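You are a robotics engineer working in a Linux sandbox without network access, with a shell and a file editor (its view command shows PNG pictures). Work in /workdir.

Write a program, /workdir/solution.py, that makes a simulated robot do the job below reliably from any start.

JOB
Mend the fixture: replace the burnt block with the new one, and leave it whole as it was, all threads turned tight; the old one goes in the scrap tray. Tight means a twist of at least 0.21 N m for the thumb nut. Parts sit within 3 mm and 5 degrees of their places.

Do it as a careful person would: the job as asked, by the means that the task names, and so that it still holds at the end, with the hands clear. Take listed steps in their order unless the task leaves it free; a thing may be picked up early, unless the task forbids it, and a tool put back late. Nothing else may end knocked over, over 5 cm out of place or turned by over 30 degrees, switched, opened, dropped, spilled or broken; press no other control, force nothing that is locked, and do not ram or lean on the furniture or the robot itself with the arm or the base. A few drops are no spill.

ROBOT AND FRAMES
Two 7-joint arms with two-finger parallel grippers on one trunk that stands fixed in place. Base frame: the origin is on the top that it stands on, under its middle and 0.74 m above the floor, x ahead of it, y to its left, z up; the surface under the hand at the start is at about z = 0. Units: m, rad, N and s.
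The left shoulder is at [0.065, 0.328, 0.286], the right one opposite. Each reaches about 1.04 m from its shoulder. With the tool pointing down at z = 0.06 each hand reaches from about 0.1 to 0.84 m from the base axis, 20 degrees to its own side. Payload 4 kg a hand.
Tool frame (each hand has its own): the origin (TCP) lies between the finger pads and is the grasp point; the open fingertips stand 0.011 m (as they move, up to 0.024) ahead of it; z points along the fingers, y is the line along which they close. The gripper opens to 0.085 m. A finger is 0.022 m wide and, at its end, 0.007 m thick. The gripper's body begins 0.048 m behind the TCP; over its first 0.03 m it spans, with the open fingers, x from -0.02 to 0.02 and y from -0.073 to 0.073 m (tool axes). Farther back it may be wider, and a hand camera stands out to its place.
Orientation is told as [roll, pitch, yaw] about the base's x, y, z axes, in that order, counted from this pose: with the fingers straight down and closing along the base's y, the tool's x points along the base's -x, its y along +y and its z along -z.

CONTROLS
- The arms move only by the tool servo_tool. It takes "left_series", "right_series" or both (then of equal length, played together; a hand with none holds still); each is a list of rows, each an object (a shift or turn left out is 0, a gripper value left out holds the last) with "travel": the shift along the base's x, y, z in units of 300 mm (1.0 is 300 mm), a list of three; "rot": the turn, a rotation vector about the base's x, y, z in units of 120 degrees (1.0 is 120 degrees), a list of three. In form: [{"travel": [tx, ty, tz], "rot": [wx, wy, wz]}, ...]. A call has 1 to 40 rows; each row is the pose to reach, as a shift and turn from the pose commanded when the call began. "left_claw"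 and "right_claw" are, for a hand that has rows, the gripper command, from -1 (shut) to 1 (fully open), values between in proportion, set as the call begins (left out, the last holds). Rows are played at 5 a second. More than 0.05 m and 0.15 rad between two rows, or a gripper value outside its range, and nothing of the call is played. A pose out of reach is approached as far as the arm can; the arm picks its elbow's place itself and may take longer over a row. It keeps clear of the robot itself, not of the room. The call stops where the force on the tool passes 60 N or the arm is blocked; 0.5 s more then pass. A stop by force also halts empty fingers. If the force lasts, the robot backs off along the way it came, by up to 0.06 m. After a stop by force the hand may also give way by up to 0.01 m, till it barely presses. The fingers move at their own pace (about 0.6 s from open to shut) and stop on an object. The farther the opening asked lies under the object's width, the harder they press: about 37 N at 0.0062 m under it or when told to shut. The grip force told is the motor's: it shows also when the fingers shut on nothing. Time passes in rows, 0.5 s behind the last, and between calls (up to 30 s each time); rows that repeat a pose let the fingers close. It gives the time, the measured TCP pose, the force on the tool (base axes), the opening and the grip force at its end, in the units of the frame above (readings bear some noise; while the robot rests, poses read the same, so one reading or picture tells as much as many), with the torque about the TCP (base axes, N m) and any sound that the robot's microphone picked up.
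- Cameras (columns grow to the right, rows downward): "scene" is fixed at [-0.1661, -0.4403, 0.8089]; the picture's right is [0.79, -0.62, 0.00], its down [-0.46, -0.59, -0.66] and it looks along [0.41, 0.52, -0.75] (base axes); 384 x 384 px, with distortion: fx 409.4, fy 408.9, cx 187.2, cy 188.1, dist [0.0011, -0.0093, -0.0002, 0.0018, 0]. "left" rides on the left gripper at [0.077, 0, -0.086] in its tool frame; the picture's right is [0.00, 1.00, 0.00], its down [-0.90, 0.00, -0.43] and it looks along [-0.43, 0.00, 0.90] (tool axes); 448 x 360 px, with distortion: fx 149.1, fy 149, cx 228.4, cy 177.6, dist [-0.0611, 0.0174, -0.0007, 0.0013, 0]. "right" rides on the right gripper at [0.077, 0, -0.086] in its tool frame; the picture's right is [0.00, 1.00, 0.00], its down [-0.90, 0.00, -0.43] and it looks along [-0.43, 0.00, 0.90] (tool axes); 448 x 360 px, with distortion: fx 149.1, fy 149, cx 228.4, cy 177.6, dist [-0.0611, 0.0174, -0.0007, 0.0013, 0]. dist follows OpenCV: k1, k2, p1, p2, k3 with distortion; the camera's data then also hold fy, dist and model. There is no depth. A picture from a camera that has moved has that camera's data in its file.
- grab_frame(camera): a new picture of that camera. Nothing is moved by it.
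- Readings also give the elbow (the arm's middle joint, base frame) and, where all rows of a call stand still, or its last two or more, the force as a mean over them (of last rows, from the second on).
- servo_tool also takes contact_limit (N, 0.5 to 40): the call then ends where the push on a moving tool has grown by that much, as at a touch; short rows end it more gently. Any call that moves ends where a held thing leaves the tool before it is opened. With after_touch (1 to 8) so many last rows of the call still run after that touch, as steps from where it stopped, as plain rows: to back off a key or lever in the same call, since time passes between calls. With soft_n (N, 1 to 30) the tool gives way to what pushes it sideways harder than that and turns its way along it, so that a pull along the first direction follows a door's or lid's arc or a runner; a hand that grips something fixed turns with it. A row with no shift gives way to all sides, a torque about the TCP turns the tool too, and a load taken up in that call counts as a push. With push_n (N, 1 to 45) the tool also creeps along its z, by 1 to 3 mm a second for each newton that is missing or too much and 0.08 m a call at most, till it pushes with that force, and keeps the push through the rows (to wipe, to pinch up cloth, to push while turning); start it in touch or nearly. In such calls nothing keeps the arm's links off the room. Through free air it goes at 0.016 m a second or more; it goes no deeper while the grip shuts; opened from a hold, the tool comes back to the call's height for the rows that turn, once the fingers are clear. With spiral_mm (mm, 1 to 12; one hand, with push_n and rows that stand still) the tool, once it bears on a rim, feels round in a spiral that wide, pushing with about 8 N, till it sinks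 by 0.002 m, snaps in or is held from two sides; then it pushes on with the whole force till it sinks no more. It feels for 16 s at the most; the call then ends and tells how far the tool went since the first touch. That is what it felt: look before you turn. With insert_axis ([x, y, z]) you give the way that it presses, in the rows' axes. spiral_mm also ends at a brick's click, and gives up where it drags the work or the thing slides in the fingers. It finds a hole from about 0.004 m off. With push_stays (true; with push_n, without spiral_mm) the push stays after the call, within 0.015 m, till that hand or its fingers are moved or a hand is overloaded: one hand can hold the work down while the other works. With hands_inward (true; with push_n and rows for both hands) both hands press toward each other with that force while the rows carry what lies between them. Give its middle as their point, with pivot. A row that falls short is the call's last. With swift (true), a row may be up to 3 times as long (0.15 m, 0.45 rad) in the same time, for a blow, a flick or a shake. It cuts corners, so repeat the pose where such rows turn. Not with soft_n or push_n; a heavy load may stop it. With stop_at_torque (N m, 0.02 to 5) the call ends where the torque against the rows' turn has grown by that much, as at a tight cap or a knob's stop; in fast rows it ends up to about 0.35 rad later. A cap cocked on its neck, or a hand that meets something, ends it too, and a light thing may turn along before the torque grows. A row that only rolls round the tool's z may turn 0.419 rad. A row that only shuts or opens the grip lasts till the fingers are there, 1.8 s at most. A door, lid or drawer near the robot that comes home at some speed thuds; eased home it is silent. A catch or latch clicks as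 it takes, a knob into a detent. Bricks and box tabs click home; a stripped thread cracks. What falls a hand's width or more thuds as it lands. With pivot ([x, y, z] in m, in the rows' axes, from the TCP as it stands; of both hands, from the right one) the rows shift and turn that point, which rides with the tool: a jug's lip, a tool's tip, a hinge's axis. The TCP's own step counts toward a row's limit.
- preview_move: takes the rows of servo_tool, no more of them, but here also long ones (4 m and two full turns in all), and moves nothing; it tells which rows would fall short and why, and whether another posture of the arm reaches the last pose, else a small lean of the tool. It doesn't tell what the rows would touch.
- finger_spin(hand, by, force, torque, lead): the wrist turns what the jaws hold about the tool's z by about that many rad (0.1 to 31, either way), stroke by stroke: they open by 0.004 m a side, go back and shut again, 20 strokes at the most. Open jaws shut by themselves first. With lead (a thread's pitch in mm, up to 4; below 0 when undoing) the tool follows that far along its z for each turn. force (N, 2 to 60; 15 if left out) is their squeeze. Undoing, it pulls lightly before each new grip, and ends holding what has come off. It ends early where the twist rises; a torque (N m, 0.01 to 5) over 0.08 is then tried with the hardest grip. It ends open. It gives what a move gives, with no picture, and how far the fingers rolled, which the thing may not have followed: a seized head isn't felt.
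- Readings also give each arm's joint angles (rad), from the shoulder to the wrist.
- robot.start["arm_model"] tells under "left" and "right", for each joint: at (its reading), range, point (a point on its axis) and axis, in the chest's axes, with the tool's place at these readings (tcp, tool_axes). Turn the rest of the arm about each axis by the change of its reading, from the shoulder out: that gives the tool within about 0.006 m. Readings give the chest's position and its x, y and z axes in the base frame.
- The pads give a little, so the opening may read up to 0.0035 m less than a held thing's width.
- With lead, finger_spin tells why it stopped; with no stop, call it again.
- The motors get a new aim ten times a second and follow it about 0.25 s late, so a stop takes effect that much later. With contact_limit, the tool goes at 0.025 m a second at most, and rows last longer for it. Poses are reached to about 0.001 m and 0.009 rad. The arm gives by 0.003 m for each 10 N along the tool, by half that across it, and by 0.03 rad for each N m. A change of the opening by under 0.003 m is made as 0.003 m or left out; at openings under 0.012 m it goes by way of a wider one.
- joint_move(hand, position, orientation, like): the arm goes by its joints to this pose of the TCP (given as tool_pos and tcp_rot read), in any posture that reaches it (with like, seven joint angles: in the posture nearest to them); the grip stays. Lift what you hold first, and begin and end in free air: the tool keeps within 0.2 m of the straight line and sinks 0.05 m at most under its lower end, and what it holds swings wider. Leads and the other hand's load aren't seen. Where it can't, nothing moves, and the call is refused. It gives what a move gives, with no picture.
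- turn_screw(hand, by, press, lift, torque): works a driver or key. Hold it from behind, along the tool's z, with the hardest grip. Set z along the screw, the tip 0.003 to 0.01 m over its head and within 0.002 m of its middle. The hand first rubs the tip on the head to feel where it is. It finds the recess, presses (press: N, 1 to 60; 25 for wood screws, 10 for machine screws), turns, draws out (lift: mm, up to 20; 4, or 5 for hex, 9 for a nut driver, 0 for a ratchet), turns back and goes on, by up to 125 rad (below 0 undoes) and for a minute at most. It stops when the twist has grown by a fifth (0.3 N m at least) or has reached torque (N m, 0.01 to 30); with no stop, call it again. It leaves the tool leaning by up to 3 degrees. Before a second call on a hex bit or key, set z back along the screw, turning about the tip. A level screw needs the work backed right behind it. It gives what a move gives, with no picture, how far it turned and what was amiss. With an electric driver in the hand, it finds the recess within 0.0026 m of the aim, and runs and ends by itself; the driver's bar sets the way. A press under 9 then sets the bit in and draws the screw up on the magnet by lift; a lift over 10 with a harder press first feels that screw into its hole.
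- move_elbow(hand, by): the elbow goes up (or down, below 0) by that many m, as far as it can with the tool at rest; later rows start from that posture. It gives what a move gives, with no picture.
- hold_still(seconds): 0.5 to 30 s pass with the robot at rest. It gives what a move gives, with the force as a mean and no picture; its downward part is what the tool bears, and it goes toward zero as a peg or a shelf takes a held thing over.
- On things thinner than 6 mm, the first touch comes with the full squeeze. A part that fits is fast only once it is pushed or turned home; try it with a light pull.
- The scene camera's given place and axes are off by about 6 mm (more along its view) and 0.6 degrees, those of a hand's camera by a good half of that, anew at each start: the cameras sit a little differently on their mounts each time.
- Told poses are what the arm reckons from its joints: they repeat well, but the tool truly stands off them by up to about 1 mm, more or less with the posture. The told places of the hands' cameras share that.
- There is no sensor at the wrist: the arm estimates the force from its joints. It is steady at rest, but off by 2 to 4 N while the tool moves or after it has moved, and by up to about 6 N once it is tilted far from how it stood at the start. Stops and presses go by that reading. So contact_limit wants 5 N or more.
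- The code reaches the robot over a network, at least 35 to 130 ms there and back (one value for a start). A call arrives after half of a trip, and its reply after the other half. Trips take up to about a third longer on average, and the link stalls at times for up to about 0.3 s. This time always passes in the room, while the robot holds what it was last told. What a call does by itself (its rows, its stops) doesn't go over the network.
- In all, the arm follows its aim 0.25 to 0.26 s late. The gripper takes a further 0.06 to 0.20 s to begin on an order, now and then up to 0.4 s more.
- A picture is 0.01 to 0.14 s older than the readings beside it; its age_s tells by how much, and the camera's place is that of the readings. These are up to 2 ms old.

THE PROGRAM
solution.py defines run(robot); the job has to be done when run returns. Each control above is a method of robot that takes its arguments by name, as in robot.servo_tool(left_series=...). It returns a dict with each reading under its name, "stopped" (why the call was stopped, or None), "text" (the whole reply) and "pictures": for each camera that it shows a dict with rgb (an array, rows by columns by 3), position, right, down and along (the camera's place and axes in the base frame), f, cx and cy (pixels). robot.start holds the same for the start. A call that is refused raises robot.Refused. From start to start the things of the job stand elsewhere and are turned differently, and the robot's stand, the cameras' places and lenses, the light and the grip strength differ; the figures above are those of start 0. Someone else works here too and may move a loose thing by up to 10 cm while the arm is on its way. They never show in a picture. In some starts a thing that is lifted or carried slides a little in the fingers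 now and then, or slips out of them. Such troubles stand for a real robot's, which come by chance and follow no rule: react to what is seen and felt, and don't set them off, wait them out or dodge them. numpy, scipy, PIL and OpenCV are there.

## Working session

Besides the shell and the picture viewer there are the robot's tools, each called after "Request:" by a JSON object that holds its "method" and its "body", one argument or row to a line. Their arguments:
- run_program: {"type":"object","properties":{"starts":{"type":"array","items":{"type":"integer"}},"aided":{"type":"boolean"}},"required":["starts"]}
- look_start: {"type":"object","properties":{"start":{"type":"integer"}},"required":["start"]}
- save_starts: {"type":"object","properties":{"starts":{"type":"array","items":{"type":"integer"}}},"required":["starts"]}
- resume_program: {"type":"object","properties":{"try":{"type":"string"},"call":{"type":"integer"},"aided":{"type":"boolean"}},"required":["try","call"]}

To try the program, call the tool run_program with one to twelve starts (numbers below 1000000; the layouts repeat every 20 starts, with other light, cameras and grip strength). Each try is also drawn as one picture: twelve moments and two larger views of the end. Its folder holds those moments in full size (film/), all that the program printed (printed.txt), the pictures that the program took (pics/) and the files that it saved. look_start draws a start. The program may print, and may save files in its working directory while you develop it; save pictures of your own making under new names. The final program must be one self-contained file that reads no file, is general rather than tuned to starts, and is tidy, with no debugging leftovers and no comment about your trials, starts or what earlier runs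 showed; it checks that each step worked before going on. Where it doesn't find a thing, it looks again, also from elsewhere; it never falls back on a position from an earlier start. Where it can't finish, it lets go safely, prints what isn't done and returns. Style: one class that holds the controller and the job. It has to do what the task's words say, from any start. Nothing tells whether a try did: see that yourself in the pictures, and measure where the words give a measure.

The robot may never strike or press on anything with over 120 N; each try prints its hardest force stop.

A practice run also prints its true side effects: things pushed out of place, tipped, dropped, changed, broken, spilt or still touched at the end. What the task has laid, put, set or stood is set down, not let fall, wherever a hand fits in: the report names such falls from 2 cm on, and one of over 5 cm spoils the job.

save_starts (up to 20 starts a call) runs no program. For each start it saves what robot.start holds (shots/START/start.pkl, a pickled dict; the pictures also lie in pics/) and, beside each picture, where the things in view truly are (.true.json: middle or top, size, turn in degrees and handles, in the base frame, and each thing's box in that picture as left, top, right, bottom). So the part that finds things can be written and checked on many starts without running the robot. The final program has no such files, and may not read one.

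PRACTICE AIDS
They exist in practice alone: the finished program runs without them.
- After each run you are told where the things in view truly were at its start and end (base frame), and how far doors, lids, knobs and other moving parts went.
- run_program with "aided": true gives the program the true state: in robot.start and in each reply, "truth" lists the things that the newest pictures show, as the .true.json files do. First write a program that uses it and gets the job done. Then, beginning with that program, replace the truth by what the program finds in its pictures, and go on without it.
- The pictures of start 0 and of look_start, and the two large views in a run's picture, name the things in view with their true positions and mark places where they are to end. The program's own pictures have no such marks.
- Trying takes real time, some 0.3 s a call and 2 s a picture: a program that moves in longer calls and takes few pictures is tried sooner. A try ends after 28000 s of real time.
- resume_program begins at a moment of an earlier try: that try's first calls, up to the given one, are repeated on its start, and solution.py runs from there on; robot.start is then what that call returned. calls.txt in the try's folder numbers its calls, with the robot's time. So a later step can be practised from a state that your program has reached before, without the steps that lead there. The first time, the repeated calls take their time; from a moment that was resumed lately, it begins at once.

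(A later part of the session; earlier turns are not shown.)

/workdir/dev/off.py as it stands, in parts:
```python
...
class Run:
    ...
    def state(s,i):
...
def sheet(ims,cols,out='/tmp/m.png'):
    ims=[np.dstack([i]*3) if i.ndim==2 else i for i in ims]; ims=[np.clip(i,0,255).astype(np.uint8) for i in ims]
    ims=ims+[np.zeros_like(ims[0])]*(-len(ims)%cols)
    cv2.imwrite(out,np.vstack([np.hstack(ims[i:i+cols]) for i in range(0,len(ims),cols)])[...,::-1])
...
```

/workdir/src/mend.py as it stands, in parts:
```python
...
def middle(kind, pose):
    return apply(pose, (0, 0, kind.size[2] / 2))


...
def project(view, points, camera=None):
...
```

Request:
{"method": "run_program", "body": {
  "starts": [20,21,22,23,25,29,33,35,36,24,26,27]
}}

```text
start 20: the program ran to its end; ended at 959 s after 513 calls; force stops 0; side effects: none; picture: runs/028_start20/film.png
truly, at the start (base frame, m): new block middle [0.192, -0.017, 0.013], turned 38.0 degrees; nest plate middle [0.205, 0.13, 0.033], turned -90.0 degrees; bridge bar middle [0.205, 0.13, 0.065], turned -90.0 degrees; white sleeve middle [0.205, 0.19, 0.051], turned -90.0 degrees; white sleeve middle [0.205, 0.07, 0.051], turned -90.0 degrees; thumb nut middle [0.205, 0.19, 0.083], turned -90.0 degrees; thumb nut middle [0.205, 0.07, 0.083], turned -90.0 degrees; scrap tray top [0.145, -0.2, 0.004], turned -93.0 degrees; fixture leaflet middle [0.5, 0.174, 0.133], turned -84.0 degrees
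truly, at the end (base frame, m): new block middle [0.205, 0.13, 0.025], turned 90.0 degrees; nest plate middle [0.205, 0.131, 0.033], turned -90.0 degrees; bridge bar middle [0.205, 0.131, 0.065], turned 90.0 degrees; white sleeve middle [0.205, 0.071, 0.051], turned -107.0 degrees; thumb nut middle [0.205, 0.19, 0.083], turned 33.0 degrees; thumb nut middle [0.205, 0.07, 0.083], turned 28.0 degrees; burnt block middle [0.147, -0.203, 0.017], turned -116.0 degrees; scrap tray top [0.145, -0.2, 0.004], turned -93.0 degrees; scrap tray middle [0.145, -0.2, 0.014], turned -93.0 degrees

start 21: the program ran to its end; ended at 1031 s after 549 calls; force stops 0; side effects: none; picture: runs/028_start21/film.png
truly, at the start (base frame, m): new block middle [0.068, 0.102, 0.013], turned 130.0 degrees; nest plate middle [0.205, 0.23, 0.033], turned -90.0 degrees; bridge bar middle [0.205, 0.23, 0.065], turned -90.0 degrees; white sleeve middle [0.205, 0.29, 0.051], turned -90.0 degrees; white sleeve middle [0.205, 0.17, 0.051], turned -90.0 degrees; thumb nut middle [0.205, 0.29, 0.083], turned -90.0 degrees; thumb nut middle [0.205, 0.17, 0.083], turned -90.0 degrees; scrap tray top [0.145, -0.1, 0.004], turned -93.0 degrees; fixture leaflet middle [0.442, 0.327, 0.133], turned -79.0 degrees; scrap tray middle [0.145, -0.1, 0.014], turned -93.0 degrees
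truly, at the end (base frame, m): new block middle [0.205, 0.23, 0.025], turned 90.0 degrees; nest plate middle [0.205, 0.23, 0.033], turned -90.0 degrees; bridge bar middle [0.204, 0.23, 0.065], turned -90.0 degrees; white sleeve middle [0.205, 0.17, 0.051], turned -82.0 degrees; thumb nut middle [0.205, 0.29, 0.083], turned 52.0 degrees; thumb nut middle [0.205, 0.17, 0.083], turned 30.0 degrees; burnt block middle [0.146, -0.079, 0.017], turned -99.0 degrees; scrap tray top [0.145, -0.1, 0.004], turned -93.0 degrees; scrap tray middle [0.145, -0.1, 0.014], turned -93.0 degrees

start 22: the program ran to its end; ended at 997 s after 535 calls; force stops 0; side effects: none; picture: runs/028_start22/film.png
truly, at the start (base frame, m): new block middle [0.071, 0.093, 0.013], turned 64.0 degrees; nest plate middle [0.205, 0.13, 0.033], turned -90.0 degrees; bridge bar middle [0.205, 0.13, 0.065], turned -90.0 degrees; white sleeve middle [0.205, 0.19, 0.051], turned -90.0 degrees; white sleeve middle [0.205, 0.07, 0.051], turned -90.0 degrees; thumb nut middle [0.205, 0.19, 0.083], turned -90.0 degrees; thumb nut middle [0.205, 0.07, 0.083], turned -90.0 degrees; scrap tray top [0.137, -0.08, 0.004], turned -98.0 degrees; fixture leaflet middle [0.471, 0.171, 0.133], turned -78.0 degrees; scrap tray middle [0.137, -0.08, 0.014], turned -98.0 degrees
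truly, at the end (base frame, m): new block middle [0.205, 0.13, 0.025], turned 90.0 degrees; nest plate middle [0.205, 0.13, 0.033], turned -90.0 degrees; bridge bar middle [0.205, 0.13, 0.065], turned -90.0 degrees; white sleeve middle [0.205, 0.19, 0.051], turned -83.0 degrees; white sleeve middle [0.206, 0.07, 0.051], turned -103.0 degrees; thumb nut middle [0.205, 0.19, 0.083], turned 3.0 degrees; thumb nut middle [0.205, 0.07, 0.083], turned -3.0 degrees; burnt block middle [0.137, -0.08, 0.017], turned -106.0 degrees; scrap tray top [0.137, -0.08, 0.004], turned -98.0 degrees; scrap tray middle [0.137, -0.08, 0.014], turned -98.0 degrees

start 23: the program ran to its end; ended at 942 s after 493 calls; force stops 0; side effects: none; picture: runs/028_start23/film.png
truly, at the start (base frame, m): new block middle [0.056, 0.165, 0.013], turned 140.0 degrees; nest plate middle [0.205, 0.13, 0.033], turned -90.0 degrees; bridge bar middle [0.205, 0.13, 0.065], turned -90.0 degrees; white sleeve middle [0.205, 0.19, 0.051], turned -90.0 degrees; thumb nut middle [0.205, 0.19, 0.083], turned -90.0 degrees; thumb nut middle [0.205, 0.07, 0.083], turned -90.0 degrees; scrap tray top [0.154, -0.057, 0.004], turned -25.0 degrees; fixture leaflet middle [0.473, 0.202, 0.133], turned -75.0 degrees; scrap tray middle [0.154, -0.057, 0.014], turned -25.0 degrees
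truly, at the end (base frame, m): new block middle [0.205, 0.13, 0.025], turned -90.0 degrees; nest plate middle [0.204, 0.13, 0.033], turned -90.0 degrees; bridge bar middle [0.205, 0.13, 0.065], turned -90.0 degrees; thumb nut middle [0.205, 0.19, 0.083], turned 9.0 degrees; thumb nut middle [0.205, 0.07, 0.083], turned -5.0 degrees; burnt block middle [0.155, -0.055, 0.017], turned -99.0 degrees; scrap tray top [0.154, -0.057, 0.004], turned -25.0 degrees; scrap tray middle [0.154, -0.057, 0.014], turned -25.0 degrees

start 25: the program ran to its end; ended at 997 s after 578 calls; force stops 0; side effects: none; picture: runs/028_start25/film.png
truly, at the start (base frame, m): new block middle [0.236, 0.169, 0.013], turned 52.0 degrees; nest plate middle [0.155, 0.13, 0.033], turned -90.0 degrees; bridge bar middle [0.155, 0.13, 0.065], turned -90.0 degrees; white sleeve middle [0.155, 0.19, 0.051], turned -90.0 degrees; white sleeve middle [0.155, 0.07, 0.051], turned -90.0 degrees; thumb nut middle [0.155, 0.19, 0.083], turned -90.0 degrees; thumb nut middle [0.155, 0.07, 0.083], turned -90.0 degrees; burnt block middle [0.155, 0.13, 0.025], turned -90.0 degrees; scrap tray top [0.189, -0.132, 0.004], turned -176.0 degrees; fixture leaflet middle [0.423, 0.082, 0.133], turned -81.0 degrees; scrap tray middle [0.189, -0.132, 0.014], turned -176.0 degrees
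truly, at the end (base frame, m): new block middle [0.155, 0.13, 0.025], turned 90.0 degrees; nest plate middle [0.155, 0.129, 0.033], turned -90.0 degrees; bridge bar middle [0.154, 0.131, 0.065], turned -90.0 degrees; white sleeve middle [0.155, 0.191, 0.051], turned -97.0 degrees; white sleeve middle [0.156, 0.07, 0.051], turned -68.0 degrees; thumb nut middle [0.155, 0.19, 0.083], turned 140.0 degrees; thumb nut middle [0.155, 0.07, 0.083], turned 27.0 degrees; burnt block middle [0.208, -0.128, 0.017], turned -117.0 degrees; scrap tray top [0.189, -0.132, 0.004], turned -176.0 degrees; scrap tray middle [0.189, -0.132, 0.014], turned -176.0 degrees; fixture leaflet middle [0.423, 0.082, 0.133], turned -81.0 degrees

start 29: the program ran to its end; ended at 963 s after 492 calls; force stops 0; side effects: none; picture: runs/028_start29/film.png
truly, at the start (base frame, m): new block middle [0.073, 0.101, 0.013], turned -60.0 degrees; nest plate middle [0.205, 0.13, 0.033], turned -90.0 degrees; bridge bar middle [0.205, 0.13, 0.065], turned -90.0 degrees; white sleeve middle [0.205, 0.19, 0.051], turned -90.0 degrees; white sleeve middle [0.205, 0.07, 0.051], turned -90.0 degrees; thumb nut middle [0.205, 0.19, 0.083], turned -90.0 degrees; thumb nut middle [0.205, 0.07, 0.083], turned -90.0 degrees; burnt block middle [0.205, 0.13, 0.025], turned -90.0 degrees; scrap tray top [0.26, -0.077, 0.004], turned 121.0 degrees; fixture leaflet middle [0.477, 0.247, 0.133], turned -77.0 degrees; scrap tray middle [0.26, -0.077, 0.014], turned 121.0 degrees
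truly, at the end (base frame, m): new block middle [0.205, 0.13, 0.025], turned -90.0 degrees; nest plate middle [0.205, 0.13, 0.033], turned -90.0 degrees; bridge bar middle [0.205, 0.13, 0.065], turned -90.0 degrees; white sleeve middle [0.205, 0.19, 0.051], turned -87.0 degrees; white sleeve middle [0.205, 0.07, 0.051], turned -73.0 degrees; thumb nut middle [0.205, 0.19, 0.083], turned 75.0 degrees; thumb nut middle [0.205, 0.07, 0.083], turned 20.0 degrees; burnt block middle [0.261, -0.076, 0.017], turned -128.0 degrees; scrap tray top [0.26, -0.077, 0.004], turned 121.0 degrees; scrap tray middle [0.26, -0.077, 0.014], turned 121.0 degrees

start 33: the program ran to its end; ended at 1055 s after 567 calls; force stops 0; side effects: none; picture: runs/028_start33/film.png
truly, at the start (base frame, m): new block middle [0.201, 0.025, 0.013], turned 158.0 degrees; nest plate middle [0.155, 0.18, 0.033], turned -90.0 degrees; bridge bar middle [0.155, 0.18, 0.065], turned -90.0 degrees; white sleeve middle [0.155, 0.24, 0.051], turned -90.0 degrees; white sleeve middle [0.155, 0.12, 0.051], turned -90.0 degrees; thumb nut middle [0.155, 0.24, 0.083], turned -90.0 degrees; thumb nut middle [0.155, 0.12, 0.083], turned -90.0 degrees; scrap tray top [0.095, -0.15, 0.004], turned -93.0 degrees; fixture leaflet middle [0.438, 0.185, 0.133], turned -86.0 degrees
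truly, at the end (base frame, m): new block middle [0.155, 0.18, 0.025], turned 90.0 degrees; nest plate middle [0.155, 0.181, 0.033], turned -90.0 degrees; bridge bar middle [0.155, 0.18, 0.065], turned -90.0 degrees; white sleeve middle [0.155, 0.241, 0.051], turned -104.0 degrees; white sleeve middle [0.155, 0.12, 0.051], turned -71.0 degrees; thumb nut middle [0.155, 0.24, 0.083], turned 69.0 degrees; thumb nut middle [0.155, 0.12, 0.083], turned 11.0 degrees; burnt block middle [0.098, -0.148, 0.017], turned -68.0 degrees; scrap tray top [0.095, -0.15, 0.004], turned -93.0 degrees; scrap tray middle [0.095, -0.15, 0.014], turned -93.0 degrees

start 35: the program ran to its end; ended at 1027 s after 547 calls; force stops 0; side effects: none; picture: runs/028_start35/film.png
truly, at the start (base frame, m): new block middle [0.305, 0.113, 0.013], turned 67.0 degrees; nest plate middle [0.205, 0.08, 0.033], turned -90.0 degrees; bridge bar middle [0.205, 0.08, 0.065], turned -90.0 degrees; white sleeve middle [0.205, 0.14, 0.051], turned -90.0 degrees; white sleeve middle [0.205, 0.02, 0.051], turned -90.0 degrees; thumb nut middle [0.205, 0.14, 0.083], turned -90.0 degrees; thumb nut middle [0.205, 0.02, 0.083], turned -90.0 degrees; burnt block middle [0.205, 0.08, 0.025], turned -90.0 degrees; scrap tray top [0.243, -0.159, 0.004], turned -26.0 degrees; fixture leaflet middle [0.474, 0.168, 0.133], turned -82.0 degrees; scrap tray middle [0.243, -0.159, 0.014], turned -26.0 degrees
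truly, at the end (base frame, m): new block middle [0.205, 0.08, 0.025], turned 90.0 degrees; nest plate middle [0.204, 0.081, 0.033], turned -90.0 degrees; bridge bar middle [0.205, 0.081, 0.065], turned -90.0 degrees; white sleeve middle [0.205, 0.14, 0.051], turned -85.0 degrees; white sleeve middle [0.205, 0.021, 0.051], turned -78.0 degrees; thumb nut middle [0.205, 0.14, 0.083], turned 36.0 degrees; thumb nut middle [0.205, 0.02, 0.083], turned 51.0 degrees; burnt block middle [0.244, -0.156, 0.017], turned -136.0 degrees; scrap tray top [0.243, -0.159, 0.004], turned -26.0 degrees; scrap tray middle [0.243, -0.159, 0.014], turned -26.0 degrees

start 36: the program ran to its end; ended at 981 s after 508 calls; force stops 0; side effects: none; picture: runs/028_start36/film.png
truly, at the start (base frame, m): new block middle [0.268, -0.123, 0.013], turned -134.0 degrees; nest plate middle [0.205, 0.13, 0.033], turned -90.0 degrees; bridge bar middle [0.205, 0.13, 0.065], turned -90.0 degrees; white sleeve middle [0.205, 0.19, 0.051], turned -90.0 degrees; white sleeve middle [0.205, 0.07, 0.051], turned -90.0 degrees; thumb nut middle [0.205, 0.19, 0.083], turned -90.0 degrees; thumb nut middle [0.205, 0.07, 0.083], turned -90.0 degrees; scrap tray top [0.145, -0.2, 0.004], turned -93.0 degrees; fixture leaflet middle [0.47, 0.225, 0.133], turned -78.0 degrees; scrap tray middle [0.145, -0.2, 0.014], turned -93.0 degrees
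truly, at the end (base frame, m): new block middle [0.205, 0.13, 0.025], turned -90.0 degrees; nest plate middle [0.205, 0.129, 0.033], turned -90.0 degrees; bridge bar middle [0.205, 0.13, 0.065], turned -90.0 degrees; white sleeve middle [0.205, 0.19, 0.051], turned -98.0 degrees; white sleeve middle [0.205, 0.07, 0.051], turned -85.0 degrees; thumb nut middle [0.205, 0.19, 0.083], turned 48.0 degrees; thumb nut middle [0.205, 0.07, 0.083], turned 86.0 degrees; burnt block middle [0.146, -0.198, 0.017], turned -121.0 degrees; scrap tray top [0.145, -0.2, 0.004], turned -93.0 degrees; scrap tray middle [0.145, -0.2, 0.014], turned -93.0 degrees

start 24: the program ran to its end; ended at 968 s after 511 calls; force stops 0; side effects: none; picture: runs/028_start24/film.png
truly, at the start (base frame, m): new block middle [0.213, -0.049, 0.013], turned 167.0 degrees; nest plate middle [0.205, 0.13, 0.033], turned -90.0 degrees; bridge bar middle [0.205, 0.13, 0.065], turned -90.0 degrees; white sleeve middle [0.205, 0.19, 0.051], turned -90.0 degrees; white sleeve middle [0.205, 0.07, 0.051], turned -90.0 degrees; thumb nut middle [0.205, 0.19, 0.083], turned -90.0 degrees; thumb nut middle [0.205, 0.07, 0.083], turned -90.0 degrees; burnt block middle [0.205, 0.13, 0.025], turned -90.0 degrees; scrap tray top [0.145, -0.2, 0.004], turned -93.0 degrees; fixture leaflet middle [0.503, 0.203, 0.133], turned -93.0 degrees; scrap tray middle [0.145, -0.2, 0.014], turned -93.0 degrees
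truly, at the end (base frame, m): new block middle [0.205, 0.13, 0.025], turned -90.0 degrees; nest plate middle [0.205, 0.13, 0.033], turned -90.0 degrees; bridge bar middle [0.206, 0.13, 0.065], turned -90.0 degrees; white sleeve middle [0.205, 0.19, 0.051], turned -71.0 degrees; white sleeve middle [0.206, 0.07, 0.051], turned -133.0 degrees; thumb nut middle [0.205, 0.19, 0.083], turned 32.0 degrees; thumb nut middle [0.205, 0.07, 0.083], turned -3.0 degrees; burnt block middle [0.15, -0.192, 0.017], turned -117.0 degrees; scrap tray top [0.145, -0.2, 0.004], turned -93.0 degrees; scrap tray middle [0.145, -0.2, 0.014], turned -93.0 degrees

start 26: the program ran to its end; ended at 949 s after 495 calls; force stops 0; side effects: none; picture: runs/028_start26/film.png
truly, at the start (base frame, m): nest plate middle [0.205, 0.13, 0.033], turned -90.0 degrees; bridge bar middle [0.205, 0.13, 0.065], turned -90.0 degrees; white sleeve middle [0.205, 0.19, 0.051], turned -90.0 degrees; white sleeve middle [0.205, 0.07, 0.051], turned -90.0 degrees; thumb nut middle [0.205, 0.19, 0.083], turned -90.0 degrees; thumb nut middle [0.205, 0.07, 0.083], turned -90.0 degrees; scrap tray top [0.145, -0.2, 0.004], turned -93.0 degrees; fixture leaflet middle [0.463, 0.147, 0.133], turned -84.0 degrees; scrap tray middle [0.145, -0.2, 0.014], turned -93.0 degrees
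truly, at the end (base frame, m): new block middle [0.205, 0.13, 0.025], turned -90.0 degrees; nest plate middle [0.205, 0.13, 0.033], turned -90.0 degrees; bridge bar middle [0.205, 0.13, 0.065], turned 90.0 degrees; white sleeve middle [0.205, 0.19, 0.051], turned -112.0 degrees; white sleeve middle [0.205, 0.071, 0.051], turned -67.0 degrees; thumb nut middle [0.205, 0.19, 0.083], turned 32.0 degrees; thumb nut middle [0.205, 0.07, 0.083], turned -3.0 degrees; burnt block middle [0.146, -0.205, 0.017], turned -120.0 degrees; scrap tray top [0.145, -0.2, 0.004], turned -93.0 degrees; scrap tray middle [0.145, -0.2, 0.014], turned -93.0 degrees

start 27: the program ran to its end; ended at 1055 s after 541 calls; force stops 0; side effects: none; picture: runs/028_start27/film.png
truly, at the start (base frame, m): new block middle [0.111, 0.202, 0.013], turned -62.0 degrees; nest plate middle [0.205, 0.13, 0.033], turned -90.0 degrees; bridge bar middle [0.205, 0.13, 0.065], turned -90.0 degrees; white sleeve middle [0.205, 0.19, 0.051], turned -90.0 degrees; white sleeve middle [0.205, 0.07, 0.051], turned -90.0 degrees; thumb nut middle [0.205, 0.19, 0.083], turned -90.0 degrees; thumb nut middle [0.205, 0.07, 0.083], turned -90.0 degrees; scrap tray top [0.145, -0.2, 0.004], turned -93.0 degrees; fixture leaflet middle [0.439, 0.176, 0.133], turned -82.0 degrees
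truly, at the end (base frame, m): new block middle [0.205, 0.13, 0.025], turned 90.0 degrees; nest plate middle [0.205, 0.13, 0.033], turned -90.0 degrees; bridge bar middle [0.205, 0.13, 0.065], turned -90.0 degrees; white sleeve middle [0.205, 0.07, 0.051], turned -74.0 degrees; thumb nut middle [0.205, 0.19, 0.083], turned 31.0 degrees; thumb nut middle [0.205, 0.07, 0.083], turned 14.0 degrees; burnt block middle [0.143, -0.198, 0.017], turned -118.0 degrees; scrap tray top [0.145, -0.2, 0.004], turned -93.0 degrees; scrap tray middle [0.145, -0.2, 0.014], turned -93.0 degrees
```

```bash
cd /workdir; python dev/sum.py 028 | cut -c1-420; cat shots/0/pics/*scene*.true.json | head -c 2500
```

```text
== 028_start20  | 958.9  END real 1730
   44.0 FIXTURE [205.0 130.3] 90.07 cam [-4.0 -1.4 2.1] [0.01 -0.14 0.01] no truth
   mounts block:0 plate:0 sleeve:1 sleeve:0 bar:0 nut:0 nut:0 | spins 4.974T 0.192T 4.974T 0.192T | picks 15 overviews 3
   odd: 587.9 grasp; 587.9 pick; 597.5 bridge bar 0.74 place [287.5 -170.0 20.0] at [289.2 -173.1 11.1] up [0.00 0.00 1.00] no truth
== 028_start21  | 1031.1  END real 1776
   46.1 FIXTURE [204.9 229.9] 90.03 cam [3.8 -0.8 -1.1] [0.11 -0.37 -0.05] no truth
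   mounts block:0 plate:0 sleeve:0 sleeve:0 bar:1 nut:0 nut:0 | spins 4.974T 0.192T 5.463T 0.541T | picks 15 overviews 3
   odd: 826.7 grasp; 826.7 pick; 836.4 thumb nut 0.79 place [125.0 122.5 20.0] at [122.2 122.2 7.6] up [0.00 0.00 1.00] no truth
== 028_start22  | 997.0  END real 1770
   44.9 FIXTURE [205.1 129.6] 90.09 cam [-1.6 -1.7 -1.2] [0.21 0.07 -0.09] no truth
   mounts block:0 block:0 plate:0 sleeve:2 sleeve:0 bar:0 nut:0 nut:0 | spins 5.428T 0.035T 5.411T 0.035T | picks 16 overviews 3
   odd: 478.2 sits_true; 521.7 grasp; 521.7 pick; 530.8 nest plate 0.82 place [382.5 -310.0 20.0] at [428.0 -312.3 4.0] up [-0.00 0.00 1.00] no truth
== 028_start23  | 941.8  END real 1761
   44.0 FIXTURE [205.1 129.6] 89.97 cam [-0.0 0.9 4.9] [-0.21 0.05 -0.25] no truth
   mounts block:0 plate:0 sleeve:0 sleeve:1 bar:0 nut:0 nut:0 | spins 5.411T 0.035T 4.992T 0.017T | picks 14 overviews 3
== 028_start24  | 968.3  END real 1703
   44.6 FIXTURE [205.0 129.2] 89.98 cam [-2.6 2.8 -0.7] [0.29 0.17 -0.27] no truth
   mounts block:0 plate:0 sleeve:0 sleeve:0 bar:1 nut:0 nut:0 | spins 5.428T 0.035T 4.992T 0.209T | picks 14 overviews 4
   odd: 659.0 thumb nut 0.74 place [187.5 37.5 20.0] at [205.0 69.1 91.1] up [0.00 0.00 1.00] no truth
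== 028_start25  | 996.7  END real 1765
   44.0 FIXTURE [155.2 130.1] 89.97 cam [-0.4 -3.1 2.0] [-0.07 -0.10 0.09] no truth
   mounts block:0 plate:0 sleeve:1 sleeve:0 bar:0 nut:0 nut:0 | spins 4.992T 0.384T 5.393T 0.035T | picks 15 overviews 3
   odd: 0.9 head pan, tilt: [0.141, 1.065]']; 2.3 head pan, tilt: [0.141, 1.065]']; 7.7 head pan, tilt: [0.141, 1.065]']; 13.1 head pan, tilt: [0.141, 1.065]']; 16.6 head pan, tilt: [0.141, 1.065]']; 20.1 head pan, tilt: [0.141, 1.065]']; 22.5 head pan, tilt: [0.141, 1.065]']; 25.2 head pan, tilt: [0.141, 1.065]']; 29.6 head pan, tilt: [0.141, 1.065]']; 31.9 head pan, tilt: [0.141, 1.065]']; 34.4 head pan, tilt: [0.1
== 028_start26  | 949.1  END real 1772
   44.4 FIXTURE [204.4 129.6] 90.05 cam [3.2 3.9 0.5] [-0.01 0.01 -0.31] no truth
   mounts block:0 plate:0 sleeve:0 sleeve:0 bar:0 nut:0 nut:0 | spins 5.411T 0.017T 4.974T 0.192T | picks 14 overviews 3
== 028_start27  | 1054.7  END real 1843
   44.8 FIXTURE [205.4 129.8] 89.95 cam [-5.7 2.8 -5.7] [0.10 0.27 0.12] no truth
   mounts block:0 plate:0 plate:0 sleeve:2 sleeve:1 bar:0 nut:0 nut:0 | spins 4.992T 5.62T 4.974T 0.192T | picks 17 overviews 3
   odd: 383.8 pick; 564.0 bed
== 028_start29  | 963.1  END real 1716
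   45.2 FIXTURE [204.5 129.9] 89.91 cam [1.7 -1.6 -3.5] [-0.33 -0.16 -0.21] no truth
   mounts block:0 plate:0 sleeve:0 sleeve:0 bar:0 nut:0 nut:0 | spins 4.992T 0.384T 4.992T 0.367T | picks 14 overviews 3
== 028_start33  | 1054.6  END real 1854
   45.7 FIXTURE [154.5 179.7] 90.18 cam [0.1 3.4 -5.3] [0.03 0.09 0.11] no truth
   mounts block:0 plate:0 sleeve:0 sleeve:0 bar:0 nut:0 nut:0 | spins 4.974T 0.017T 5.184T 0.367T | picks 14 overviews 3
== 028_start35  | 1027.3  END real 1821
   43.6 FIXTURE [204.7 80.1] 90.0 cam [-4.0 -1.1 5.8] [-0.21 0.12 -0.31] no truth
   mounts block:0 plate:0 sleeve:1 sleeve:0 bar:0 nut:0 nut:0 | spins 4.992T 0.559T 5.62T 0.192T | picks 16 overviews 3
   odd: 575.9 grasp; 575.9 pick; 589.0 bridge bar 0.25 place [0.0 37.5 20.0] at [7.8 15.8 17.0] up [-0.01 1.00 -0.00] no truth; 603.9 bridge bar 0.71 place [105.0 -5.0 20.0] at [105.0 58.6 23.1] up [0.00 -0.00 -1.00] no truth; 656.8 bridge bar 0.74 place [405.0 -285.0 20.0] at [438.6 -318.9 11.1] up [0.00 0.00 1.00] no truth
== 028_start36  | 980.7  END real 1751
   46.2 FIXTURE [204.7 129.6] 90.11 cam [-1.8 -0.9 1.6] [-0.11 0.10 0.06] no truth
   mounts block:0 plate:0 sleeve:0 sleeve:0 bar:0 nut:0 nut:0 | spins 5.428T 0.035T 4.992T 0.017T | picks 15 overviews 3
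   odd: 792.4 grasp; 792.4 pick; 802.0 thumb nut 0.77 place [247.5 -80.0 20.0] at [252.8 -86.1 7.6] up [0.00 0.00 1.00] no truth
{"time_s": 0.0, "things": [{"name": "new block", "centre": [0.192, -0.017, 0.013], "size": [0.048, 0.03, 0.025], "yaw": 38.0, "tilt": 0, "foot_top_z": [0.0, 0.025], "box": [189, 230, 205, 252]}, {"name": "nest plate", "centre": [0.205, 0.13, 0.033], "size": [0.152, 0.056, 0.01], "yaw": -90.0, "tilt": 0, "foot_top_z": [0.028, 0.038], "box": [138, 177, 191, 220]}, {"name": "bridge bar", "centre": [0.205, 0.13, 0.065], "size": [0.152, 0.026, 0.022], "yaw": -90.0, "tilt": 0, "foot_top_z": [0.054, 0.076], "box": [141, 168, 186, 207]}, {"name": "white sleeve", "centre": [0.205, 0.19, 0.051], "size": [0.02, 0.02, 0.03], "yaw": -90.0, "tilt": 0, "foot_top_z": [0.036, 0.066], "box": [146, 176, 153, 183]}, {"name": "white sleeve", "centre": [0.205, 0.07, 0.051], "size": [0.02, 0.02, 0.03], "yaw": -90.0, "tilt": 0, "foot_top_z": [0.036, 0.066], "box": [174, 204, 182, 212]}, {"name": "thumb nut", "centre": [0.205, 0.19, 0.083], "size": [0.03, 0.03, 0.015], "yaw": -90.0, "tilt": 0, "foot_top_z": [0.076, 0.091], "box": [143, 162, 155, 172]}, {"name": "thumb nut", "centre": [0.205, 0.07, 0.083], "size": [0.03, 0.03, 0.015], "yaw": -90.0, "tilt": 0, "foot_top_z": [0.076, 0.091], "box": [172, 189, 184, 201]}, {"name": "burnt block", "centre": [0.205, 0.13, 0.025], "size": [0.048, 0.03, 0.025], "yaw": -90.0, "tilt": 0, "foot_top_z": [0.012, 0.037]}, {"name": "scrap tray", "top": [0.145, -0.2, 0.004], "size": [0.124, 0.094], "yaw": -93.0}, {"name": "fixture leaflet", "centre": [0.5, 0.174, 0.133], "size": [0.42, 0.193, 0.265], "yaw": -84.0, "tilt": 0, "foot_top_z": [0.0, 0.265], "box": [164, 28, 322, 201]}, {"name": "scrap tray", "centre": [0.145, -0.2, 0.014], "size":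 [0.13, 0.1, 0.028], "yaw": -93.0, "tilt": 0, "foot_top_z": [0.0, 0.028], "box": [199, 272, 252, 337]}]}
```

View /workdir/runs/028_start20/film.png

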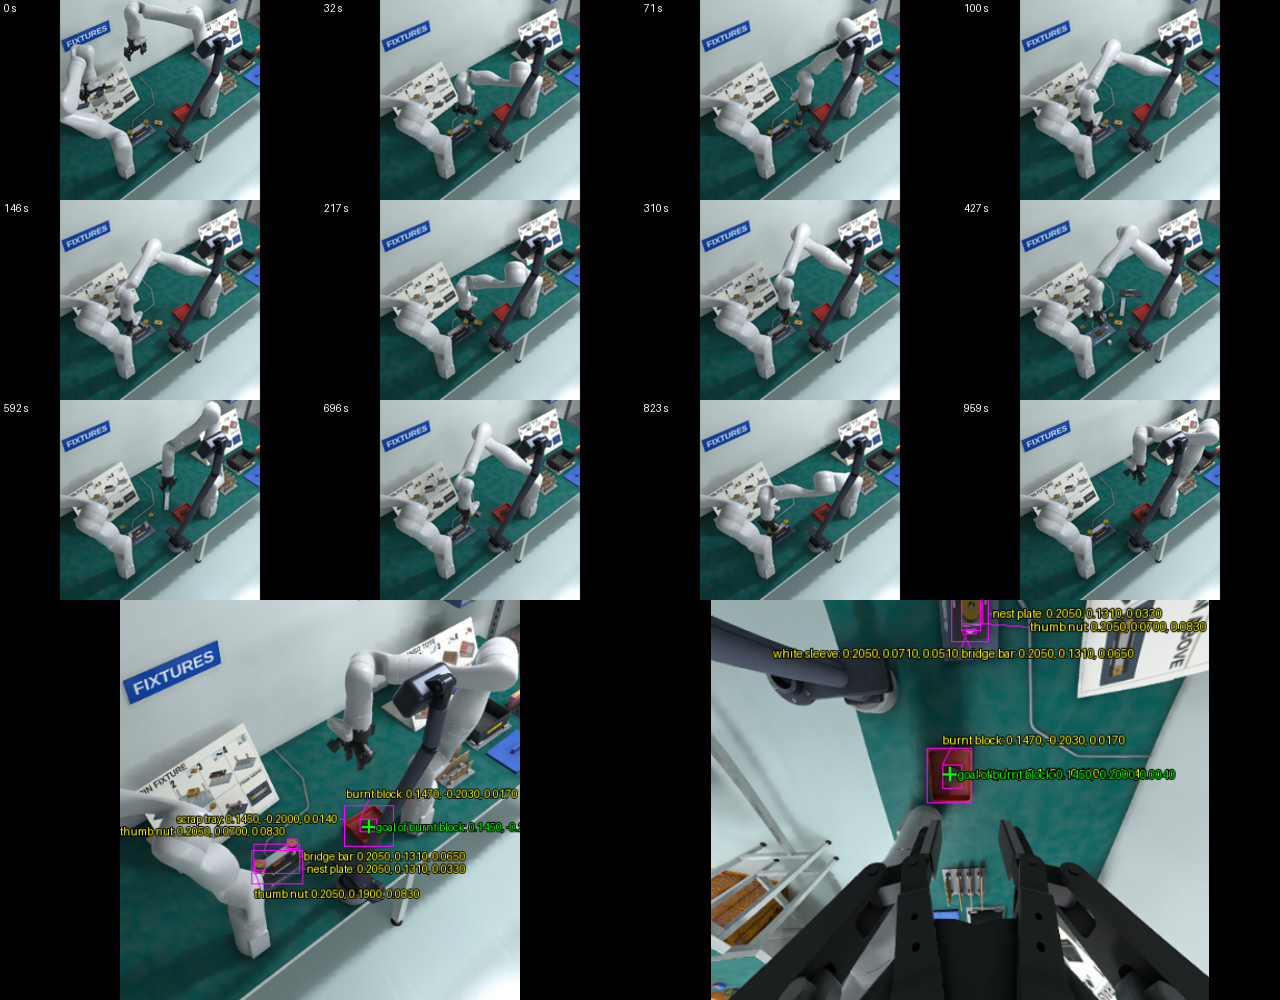

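```bash
cd /workdir; grep -n "SPIN" runs/028_start27/out.txt; awk '$1>800 && $1<900' runs/028_start27/out.txt | cut -c1-190 | tail -22; cat > /tmp/v.py <<'EOF'
import sys; sys.path.insert(0,'/workdir/dev')
from off import *
R=Run('028_start26'); ims=[]
for i,l in enumerate(R.L):
    if l['doing'] and l['doing'][0] in('grasp',) and l['doing'][1] in (1,4,7):
        m,v,l=R.state(i); p=m.parts[l['doing'][1]]
        c=project(v,middle(p.kind,p.pose)[None])[0]; half=110 if p.kind.size[0]>0.1 else 50
        im=cv2.getRectSubPix(cv2.imread(R.files[i])[...,::-1].copy(),(2*half,2*half),(float(c[0]),float(c[1])))
        ims.append(cv2.resize(im,(520,520),interpolation=cv2.INTER_CUBIC))
print(len(ims)); sheet(ims[:3],3)
EOF
python /tmp/v.py
```

```text
607: 810.5    SPIN 4.992 the twist at the wrist rose to the torque asked for [0.2051, 0.07, 0.1024] 
609: 838.1    SPIN 5.62 the twist at the wrist rose to the torque asked for [0.2045, 0.0695, 0.0999] 
678: 991.2    SPIN 4.974 the twist at the wrist rose to the torque asked for [0.2054, 0.1896, 0.1004] 
680:1025.8    SPIN 0.192 the twist at the wrist rose to the torque asked for [0.2053, 0.1897, 0.1003] 
 880.4    . 9 to [249.9 -29.7 145.0] [-1.95 0.00 0.00] err [0.7 0.1 0.6] [0 -0 4] F [-1 0 -2] gap [44.8] q [0.6 0.4 -0.5 2.0 0.3 0.8 -0.1] el 0.68  
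 880.4    LOOK 74
 880.4    fit thumb nut 0.94 at [250.1 -29.7 -0.0] moved [0.2 0.0 -0.0] no truth
 880.4   > pick thumb nut
 880.4    > grasp thumb nut
 881.7     . 2 to [250.1 -29.7 145.0] [-1.95 0.00 0.00] err [0.4 0.2 0.4] [-1 -0 4] F [-1 1 -2] gap [44.8] q [0.6 0.4 -0.5 2.0 0.3 0.8 -0.1] el 0.68  
 882.9     . 3 to [250.1 -29.7 55.5] [-1.95 0.00 0.00] err [0.1 -0.5 -0.0] [0 -0 4] F [-0 -1 -1] gap [44.8] q [0.7 0.6 -0.4 2.1 0.4 0.5 -0.2] el 0.64  
 882.9     LOOK 75
 882.9     fit thumb nut 0.95 at [250.1 -29.3 -0.0] moved [0.0 0.4 -0.0] no truth
 884.1     . 2 to [250.1 -29.3 55.5] [-1.95 0.00 0.00] err [-0.3 -0.1 -0.2] [-1 -1 3] F [-1 -1 -1] gap [44.8] q [0.7 0.6 -0.4 2.1 0.4 0.5 -0.2] el 0.64  
 886.1     . 6 to [250.1 -29.3 25.5] [-1.95 0.00 0.00] err [0.3 -0.1 0.2] [-1 -1 3] F [-0 -1 -2] gap [44.8] q [0.8 0.6 -0.3 2.1 0.5 0.4 -0.3] el 0.62  
 887.8     . 1 to [250.1 -29.3 25.5] [-1.95 0.00 0.00] err [0.3 -0.1 0.2] [0 -0 4] F [-0 -1 -2] gap [28.9] q [0.8 0.6 -0.3 2.1 0.5 0.4 -0.3] el 0.62  
 893.4    . 13 to [250.1 -29.3 145.0] [-1.95 0.00 0.00] err [-0.1 -0.2 0.1] [-1 -0 4] F [-1 -0 -2] gap [28.9] q [0.6 0.4 -0.5 2.0 0.3 0.8 -0.1] el 0.68  
 893.4   > mount thumb nut
 895.9    . 9 to [205.4 189.8 145.0] [-1.66 -0.00 0.00] err [-0.0 -0.7 -0.3] [-5 2 -1] F [1 -1 -2] gap [28.9] q [1.0 0.7 -0.5 1.4 0.4 1.1 -0.1] el 0.6  
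 896.9    . 2 to [205.4 189.8 136.2] [-1.66 -0.00 0.00] err [-0.0 -0.3 0.1] [-5 -0 -1] F [0 -0 -3] gap [28.9] q [1.0 0.8 -0.5 1.4 0.4 1.1 -0.1] el 0.59  
 896.9    > sits_true thumb nut
 896.9     LOOK 76
 896.9     fit thumb nut 0.93 at [205.5 189.5 110.5] moved [-0.0 -0.0 -0.1] no truth
 898.4    . 4 to [205.4 189.8 122.2] [-1.66 -0.00 0.00] err [0.7 -0.2 0.1] [-5 -0 -1] F [-1 0 -1] gap [28.9] q [1.0 0.8 -0.5 1.4 0.4 1.0 -0.1] el 0.59  
 899.4    . 2 to [205.4 189.8 122.2] [-1.66 -0.00 0.00] err [-0.6 -0.8 0.1] [4 -0 -2] F [-0 0 -2] gap [28.9] q [1.0 0.8 -0.5 1.4 0.4 1.0 -0.1] el 0.59  
 899.4    > sink thumb nut
3
```

View /tmp/m.png

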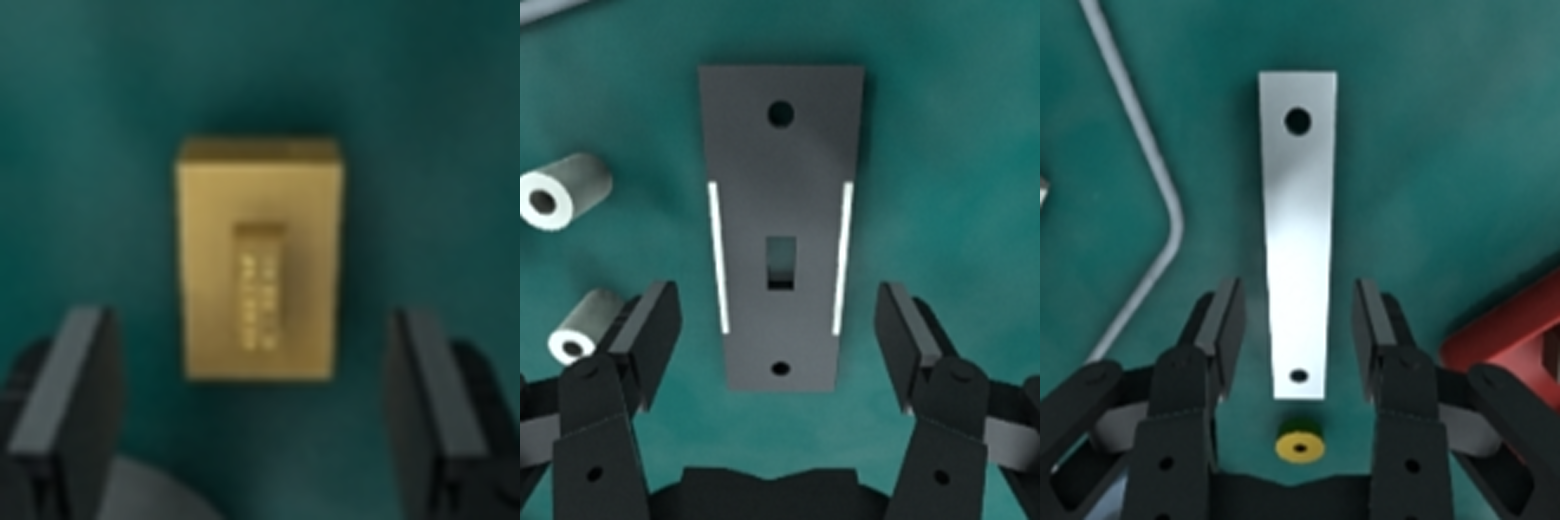

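```bash
cd /workdir; sed -n 575,615p runs/028_start27/out.txt | cut -c1-175; grep -n "finger_spin" -A3 runs/028_start27/calls.txt | cut -c1-400 | head -20; grep -h SPIN runs/028_*/out.txt | awk '{print $3, $NF}' | tr '\n' ';'
```

```text
 728.0    fit thumb nut 0.91 at [205.7 69.5 83.5] moved [0.3 -0.3 -0.0] no truth
 728.0   > screw_on thumb nut
 732.2    . 17 to [205.3 69.8 145.0] [0.45 0.00 0.00] err [-0.0 0.0 0.0] [2 -3 6] F [-1 0 -1] gap [41.6] q [0.5 1.2 -1.7 1.8 1.2 1.6 1.3] el 0.42  
 734.4    . 7 to [205.3 69.8 109.0] [0.45 0.00 0.00] err [0.1 -0.6 0.2] [2 -2 5] F [-1 0 -1] gap [41.6] q [0.5 1.3 -1.7 1.8 1.3 1.6 1.3] el 0.4  
 735.8    . 1 to [205.3 69.8 109.0] [0.45 0.00 0.00] err [-0.0 -0.4 0.2] [3 1 6] F [-1 0 -1] gap [28.1] q [0.5 1.3 -1.7 1.8 1.3 1.6 1.3] el 0.4  
 740.0    . 13 to [205.3 69.8 107.1] [-4.27 0.00 0.00] err [0.3 -0.3 1.0] [-8 4 -0] F [0 -1 2] gap [27.5] q [1.9 0.8 1.1 1.9 -0.8 1.0 -1.6] el 0.59  
 741.0    . 1 to [205.3 69.8 107.1] [-4.27 0.00 0.00] err [-0.1 -0.3 0.5] [-1 -3 -4] F [1 -1 -0] gap [42.1] q [1.9 0.8 1.1 1.9 -0.8 1.0 -1.6] el 0.59  
 745.4    . 13 to [205.3 69.8 108.1] [0.45 0.00 0.00] err [-0.0 -0.1 -0.2] [4 -1 2] F [-2 -1 -1] gap [42.1] q [0.5 0.9 -1.3 1.8 1.0 1.2 1.5] el 0.54  
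 746.4    . 1 to [205.3 69.8 108.1] [0.45 0.00 0.00] err [0.3 -0.1 0.1] [1 2 3] F [-1 0 -1] gap [27.5] q [0.5 0.9 -1.3 1.8 1.0 1.2 1.5] el 0.54  
 750.7    . 13 to [205.3 69.8 106.1] [-4.27 0.00 0.00] err [-0.1 -0.2 1.1] [-1 1 -2] F [-1 -2 1] gap [27.5] q [1.9 0.7 1.1 1.9 -0.8 1.0 -1.6] el 0.59  
 751.6    . 1 to [205.3 69.8 106.1] [-4.27 0.00 0.00] err [-0.0 0.2 -0.0] [-3 1 -2] F [-1 0 -2] gap [42.1] q [1.9 0.7 1.1 1.9 -0.8 1.0 -1.6] el 0.59  
 756.1    . 13 to [205.3 69.8 107.1] [0.45 0.00 0.00] err [0.1 -0.5 0.2] [-1 1 6] F [-1 -0 -2] gap [42.1] q [0.5 0.9 -1.2 1.8 0.9 1.1 1.5] el 0.55  
 757.3    . 1 to [205.3 69.8 107.1] [0.45 0.00 0.00] err [0.2 -0.3 0.5] [-3 -0 5] F [-1 -0 -2] gap [27.5] q [0.5 0.9 -1.2 1.8 0.9 1.1 1.5] el 0.55  
 761.7    . 13 to [205.3 69.8 105.2] [-4.27 0.00 0.00] err [-0.0 0.1 1.6] [-6 3 -1] F [-1 -2 2] gap [27.5] q [1.9 0.7 1.1 1.9 -0.8 1.0 -1.6] el 0.59  
 762.7    . 1 to [205.3 69.8 105.2] [-4.27 0.00 0.00] err [0.2 -0.1 0.5] [2 3 -1] F [0 -0 -1] gap [42.1] q [1.9 0.7 1.1 1.9 -0.8 1.0 -1.6] el 0.59  
 767.1    . 13 to [205.3 69.8 106.2] [0.45 0.00 0.00] err [0.7 -0.5 -0.1] [1 1 4] F [-2 -0 -0] gap [42.1] q [0.5 0.9 -1.2 1.8 1.0 1.1 1.5] el 0.54  
 768.2    . 1 to [205.3 69.8 106.2] [0.45 0.00 0.00] err [0.6 -0.1 -0.0] [1 1 4] F [-1 -1 -0] gap [27.5] q [0.5 0.9 -1.2 1.8 1.0 1.1 1.5] el 0.54  
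 772.5    . 13 to [205.3 69.8 104.3] [-4.27 0.00 0.00] err [-0.0 0.3 1.1] [-1 1 -2] F [-3 1 1] gap [27.5] q [1.9 0.8 1.1 1.9 -0.8 1.0 -1.6] el 0.58  
 773.7    . 1 to [205.3 69.8 104.3] [-4.27 0.00 0.00] err [0.4 -0.7 0.2] [-1 1 -2] F [-2 0 -0] gap [42.1] q [1.9 0.8 1.1 1.9 -0.8 1.0 -1.5] el 0.58  
 778.0    . 13 to [205.3 69.8 105.3] [0.45 0.00 0.00] err [-0.1 -0.4 0.4] [1 0 4] F [1 1 -2] gap [42.1] q [0.5 1.0 -1.3 1.8 1.0 1.2 1.4] el 0.52  
 779.2    . 1 to [205.3 69.8 105.3] [0.45 0.00 0.00] err [-0.3 -0.1 0.8] [1 0 4] F [1 1 -2] gap [27.5] q [0.5 1.0 -1.3 1.8 1.0 1.2 1.4] el 0.52  
 783.5    . 13 to [205.3 69.8 103.3] [-4.27 0.00 0.00] err [0.1 -0.1 1.9] [-5 1 -2] F [-1 -0 2] gap [27.5] q [1.9 0.7 1.0 1.9 -0.8 1.0 -1.6] el 0.59  
 784.5    . 1 to [205.3 69.8 103.3] [-4.27 0.00 0.00] err [-0.2 -0.4 0.5] [-5 1 -2] F [-1 0 -0] gap [42.1] q [1.9 0.7 1.0 1.9 -0.8 1.0 -1.6] el 0.59  
 788.9    . 13 to [205.3 69.8 104.3] [0.45 0.00 0.00] err [-0.3 0.0 0.4] [-0 -4 3] F [-0 0 -1] gap [42.1] q [0.5 1.0 -1.3 1.8 1.0 1.2 1.5] el 0.53  
 789.8    . 1 to [205.3 69.8 104.3] [0.45 0.00 0.00] err [-0.0 -0.1 0.7] [2 -1 2] F [0 -1 -1] gap [27.5] q [0.5 1.0 -1.3 1.8 1.0 1.2 1.5] el 0.53  
 794.2    . 13 to [205.3 69.8 102.4] [-4.27 0.00 0.00] err [-0.1 0.1 1.8] [-1 4 -0] F [-2 -1 3] gap [27.5] q [1.9 0.8 1.1 1.9 -0.8 1.0 -1.6] el 0.59  
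 795.1    . 1 to [205.3 69.8 102.4] [-4.27 0.00 0.00] err [0.1 0.3 0.7] [-1 -5 -2] F [0 -0 -1] gap [42.1] q [1.9 0.8 1.1 1.9 -0.8 1.0 -1.6] el 0.59  
 799.5    . 13 to [205.3 69.8 103.4] [0.45 0.00 0.00] err [0.1 0.0 0.4] [-1 2 1] F [0 -1 -1] gap [42.1] q [0.5 0.9 -1.2 1.8 1.0 1.1 1.5] el 0.55  
 800.7    . 1 to [205.3 69.8 103.4] [0.45 0.00 0.00] err [-0.0 0.0 0.3] [-1 2 1] F [0 -1 -1] gap [27.5] q [0.5 0.9 -1.2 1.8 1.0 1.1 1.5] el 0.54  
 805.0    . 13 to [205.3 69.8 101.5] [-4.27 0.00 0.00] err [0.3 -0.1 1.3] [-3 -1 -3] F [-1 -1 2] gap [27.5] q [1.9 0.8 1.1 1.9 -0.8 1.0 -1.6] el 0.59  
 806.1    . 1 to [205.3 69.8 101.5] [-4.27 0.00 0.00] err [-0.1 -0.3 0.1] [-3 -1 -3] F [-1 -0 -1] gap [42.1] q [1.9 0.8 1.1 1.9 -0.8 1.0 -1.6] el 0.59  
 810.5    . 13 to [205.3 69.8 102.5] [0.45 0.00 0.00] err [0.3 0.3 -0.1] [3 2 7] F [-0 -2 -1] gap [42.1] q [0.5 0.9 -1.2 1.8 1.0 1.1 1.5] el 0.54  
 810.5    SPIN 4.992 the twist at the wrist rose to the torque asked for [0.2051, 0.07, 0.1024] 
 838.1    . 34 to [205.3 69.8 102.4] [0.45 0.00 0.00] err [0.2 -0.1 -0.2] [4 1 3] F [-0 -1 -2] gap [42.1] q [0.5 0.9 -1.1 1.8 0.9 1.1 1.5] el 0.56  
 838.1    SPIN 5.62 the twist at the wrist rose to the torque asked for [0.2045, 0.0695, 0.0999] 
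 876.3    . 1 to [204.5 69.5 99.9] [-2.52 -0.00 0.00] err [0.0 0.0 0.0] [0 0 0] F [-1 -1 -0] gap [44.8] q [1.0 0.6 -0.3 1.9 0.2 0.7 -0.8] el 0.64  
 876.3    > find thumb nut
 877.7     . 3 to [204.5 69.5 145.0] [-2.52 -0.00 0.00] err [0.3 0.0 0.9] [-0 2 -1] F [-0 -0 -2] gap [44.8] q [1.0 0.5 -0.3 1.8 0.2 0.9 -0.8] el 0.66  
 877.7     LOOK 73
 877.7     fit thumb nut 0.93 at [205.5 69.4 76.0] moved [0.1 -0.4 -0.0] no truth
 877.7  > put_on thumb nut
462:462 830.7 s finger_spin
463-463 838.1 s servo_tool
464:464 875.6 s finger_spin
465-465 876.3 s servo_tool
466-466 877.7 s servo_tool
467-467 877.8 s grab_frame
--
520:520 1018.8 s finger_spin
521-521 1025.8 s servo_tool
522:522 1038.6 s finger_spin
523-523 1039.4 s servo_tool
524-524 1040.6 s servo_tool
525-525 1040.7 s grab_frame
4.974 0.1009];0.192 0.1007];4.974 0.1009];0.192 0.1009];4.974 0.1007];0.192 0.1007];5.463 0.101];0.541 0.101];5.428 0.1008];0.035 0.1008];5.411 0.1011];0.035 0.1007];5.411 0.1007];0.035 0.1007];4.992 0.1023];0.017 0.1022];5.428 0.1006];0.035 0.1018];4.992 0.1006];0.209 0.1005];4.992 1.065]'];0.384 1.065]'];5.393 1.065]'];0.035 1.065]'];5.411 0.1016];0.017 0.1005];4.974 0.1004];0.192 0.1005];4.992 0.1024];5.62 0.0999];4.974 0.1004];0.192 0.1003];4.992 0.1004];0.384 0.1006];4.992 0.1017];0.367 0.1002];4.974 0.1004];0.017 0.1007];5.184 0.1008];0.367 0.1009];4.992 0.1007];0.559 0.1007];5.62 0.1013];0.192 0.1007];5.428 0.1012];0.035 0.1009];4.992 0.1008];0.017 0.1011];
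```

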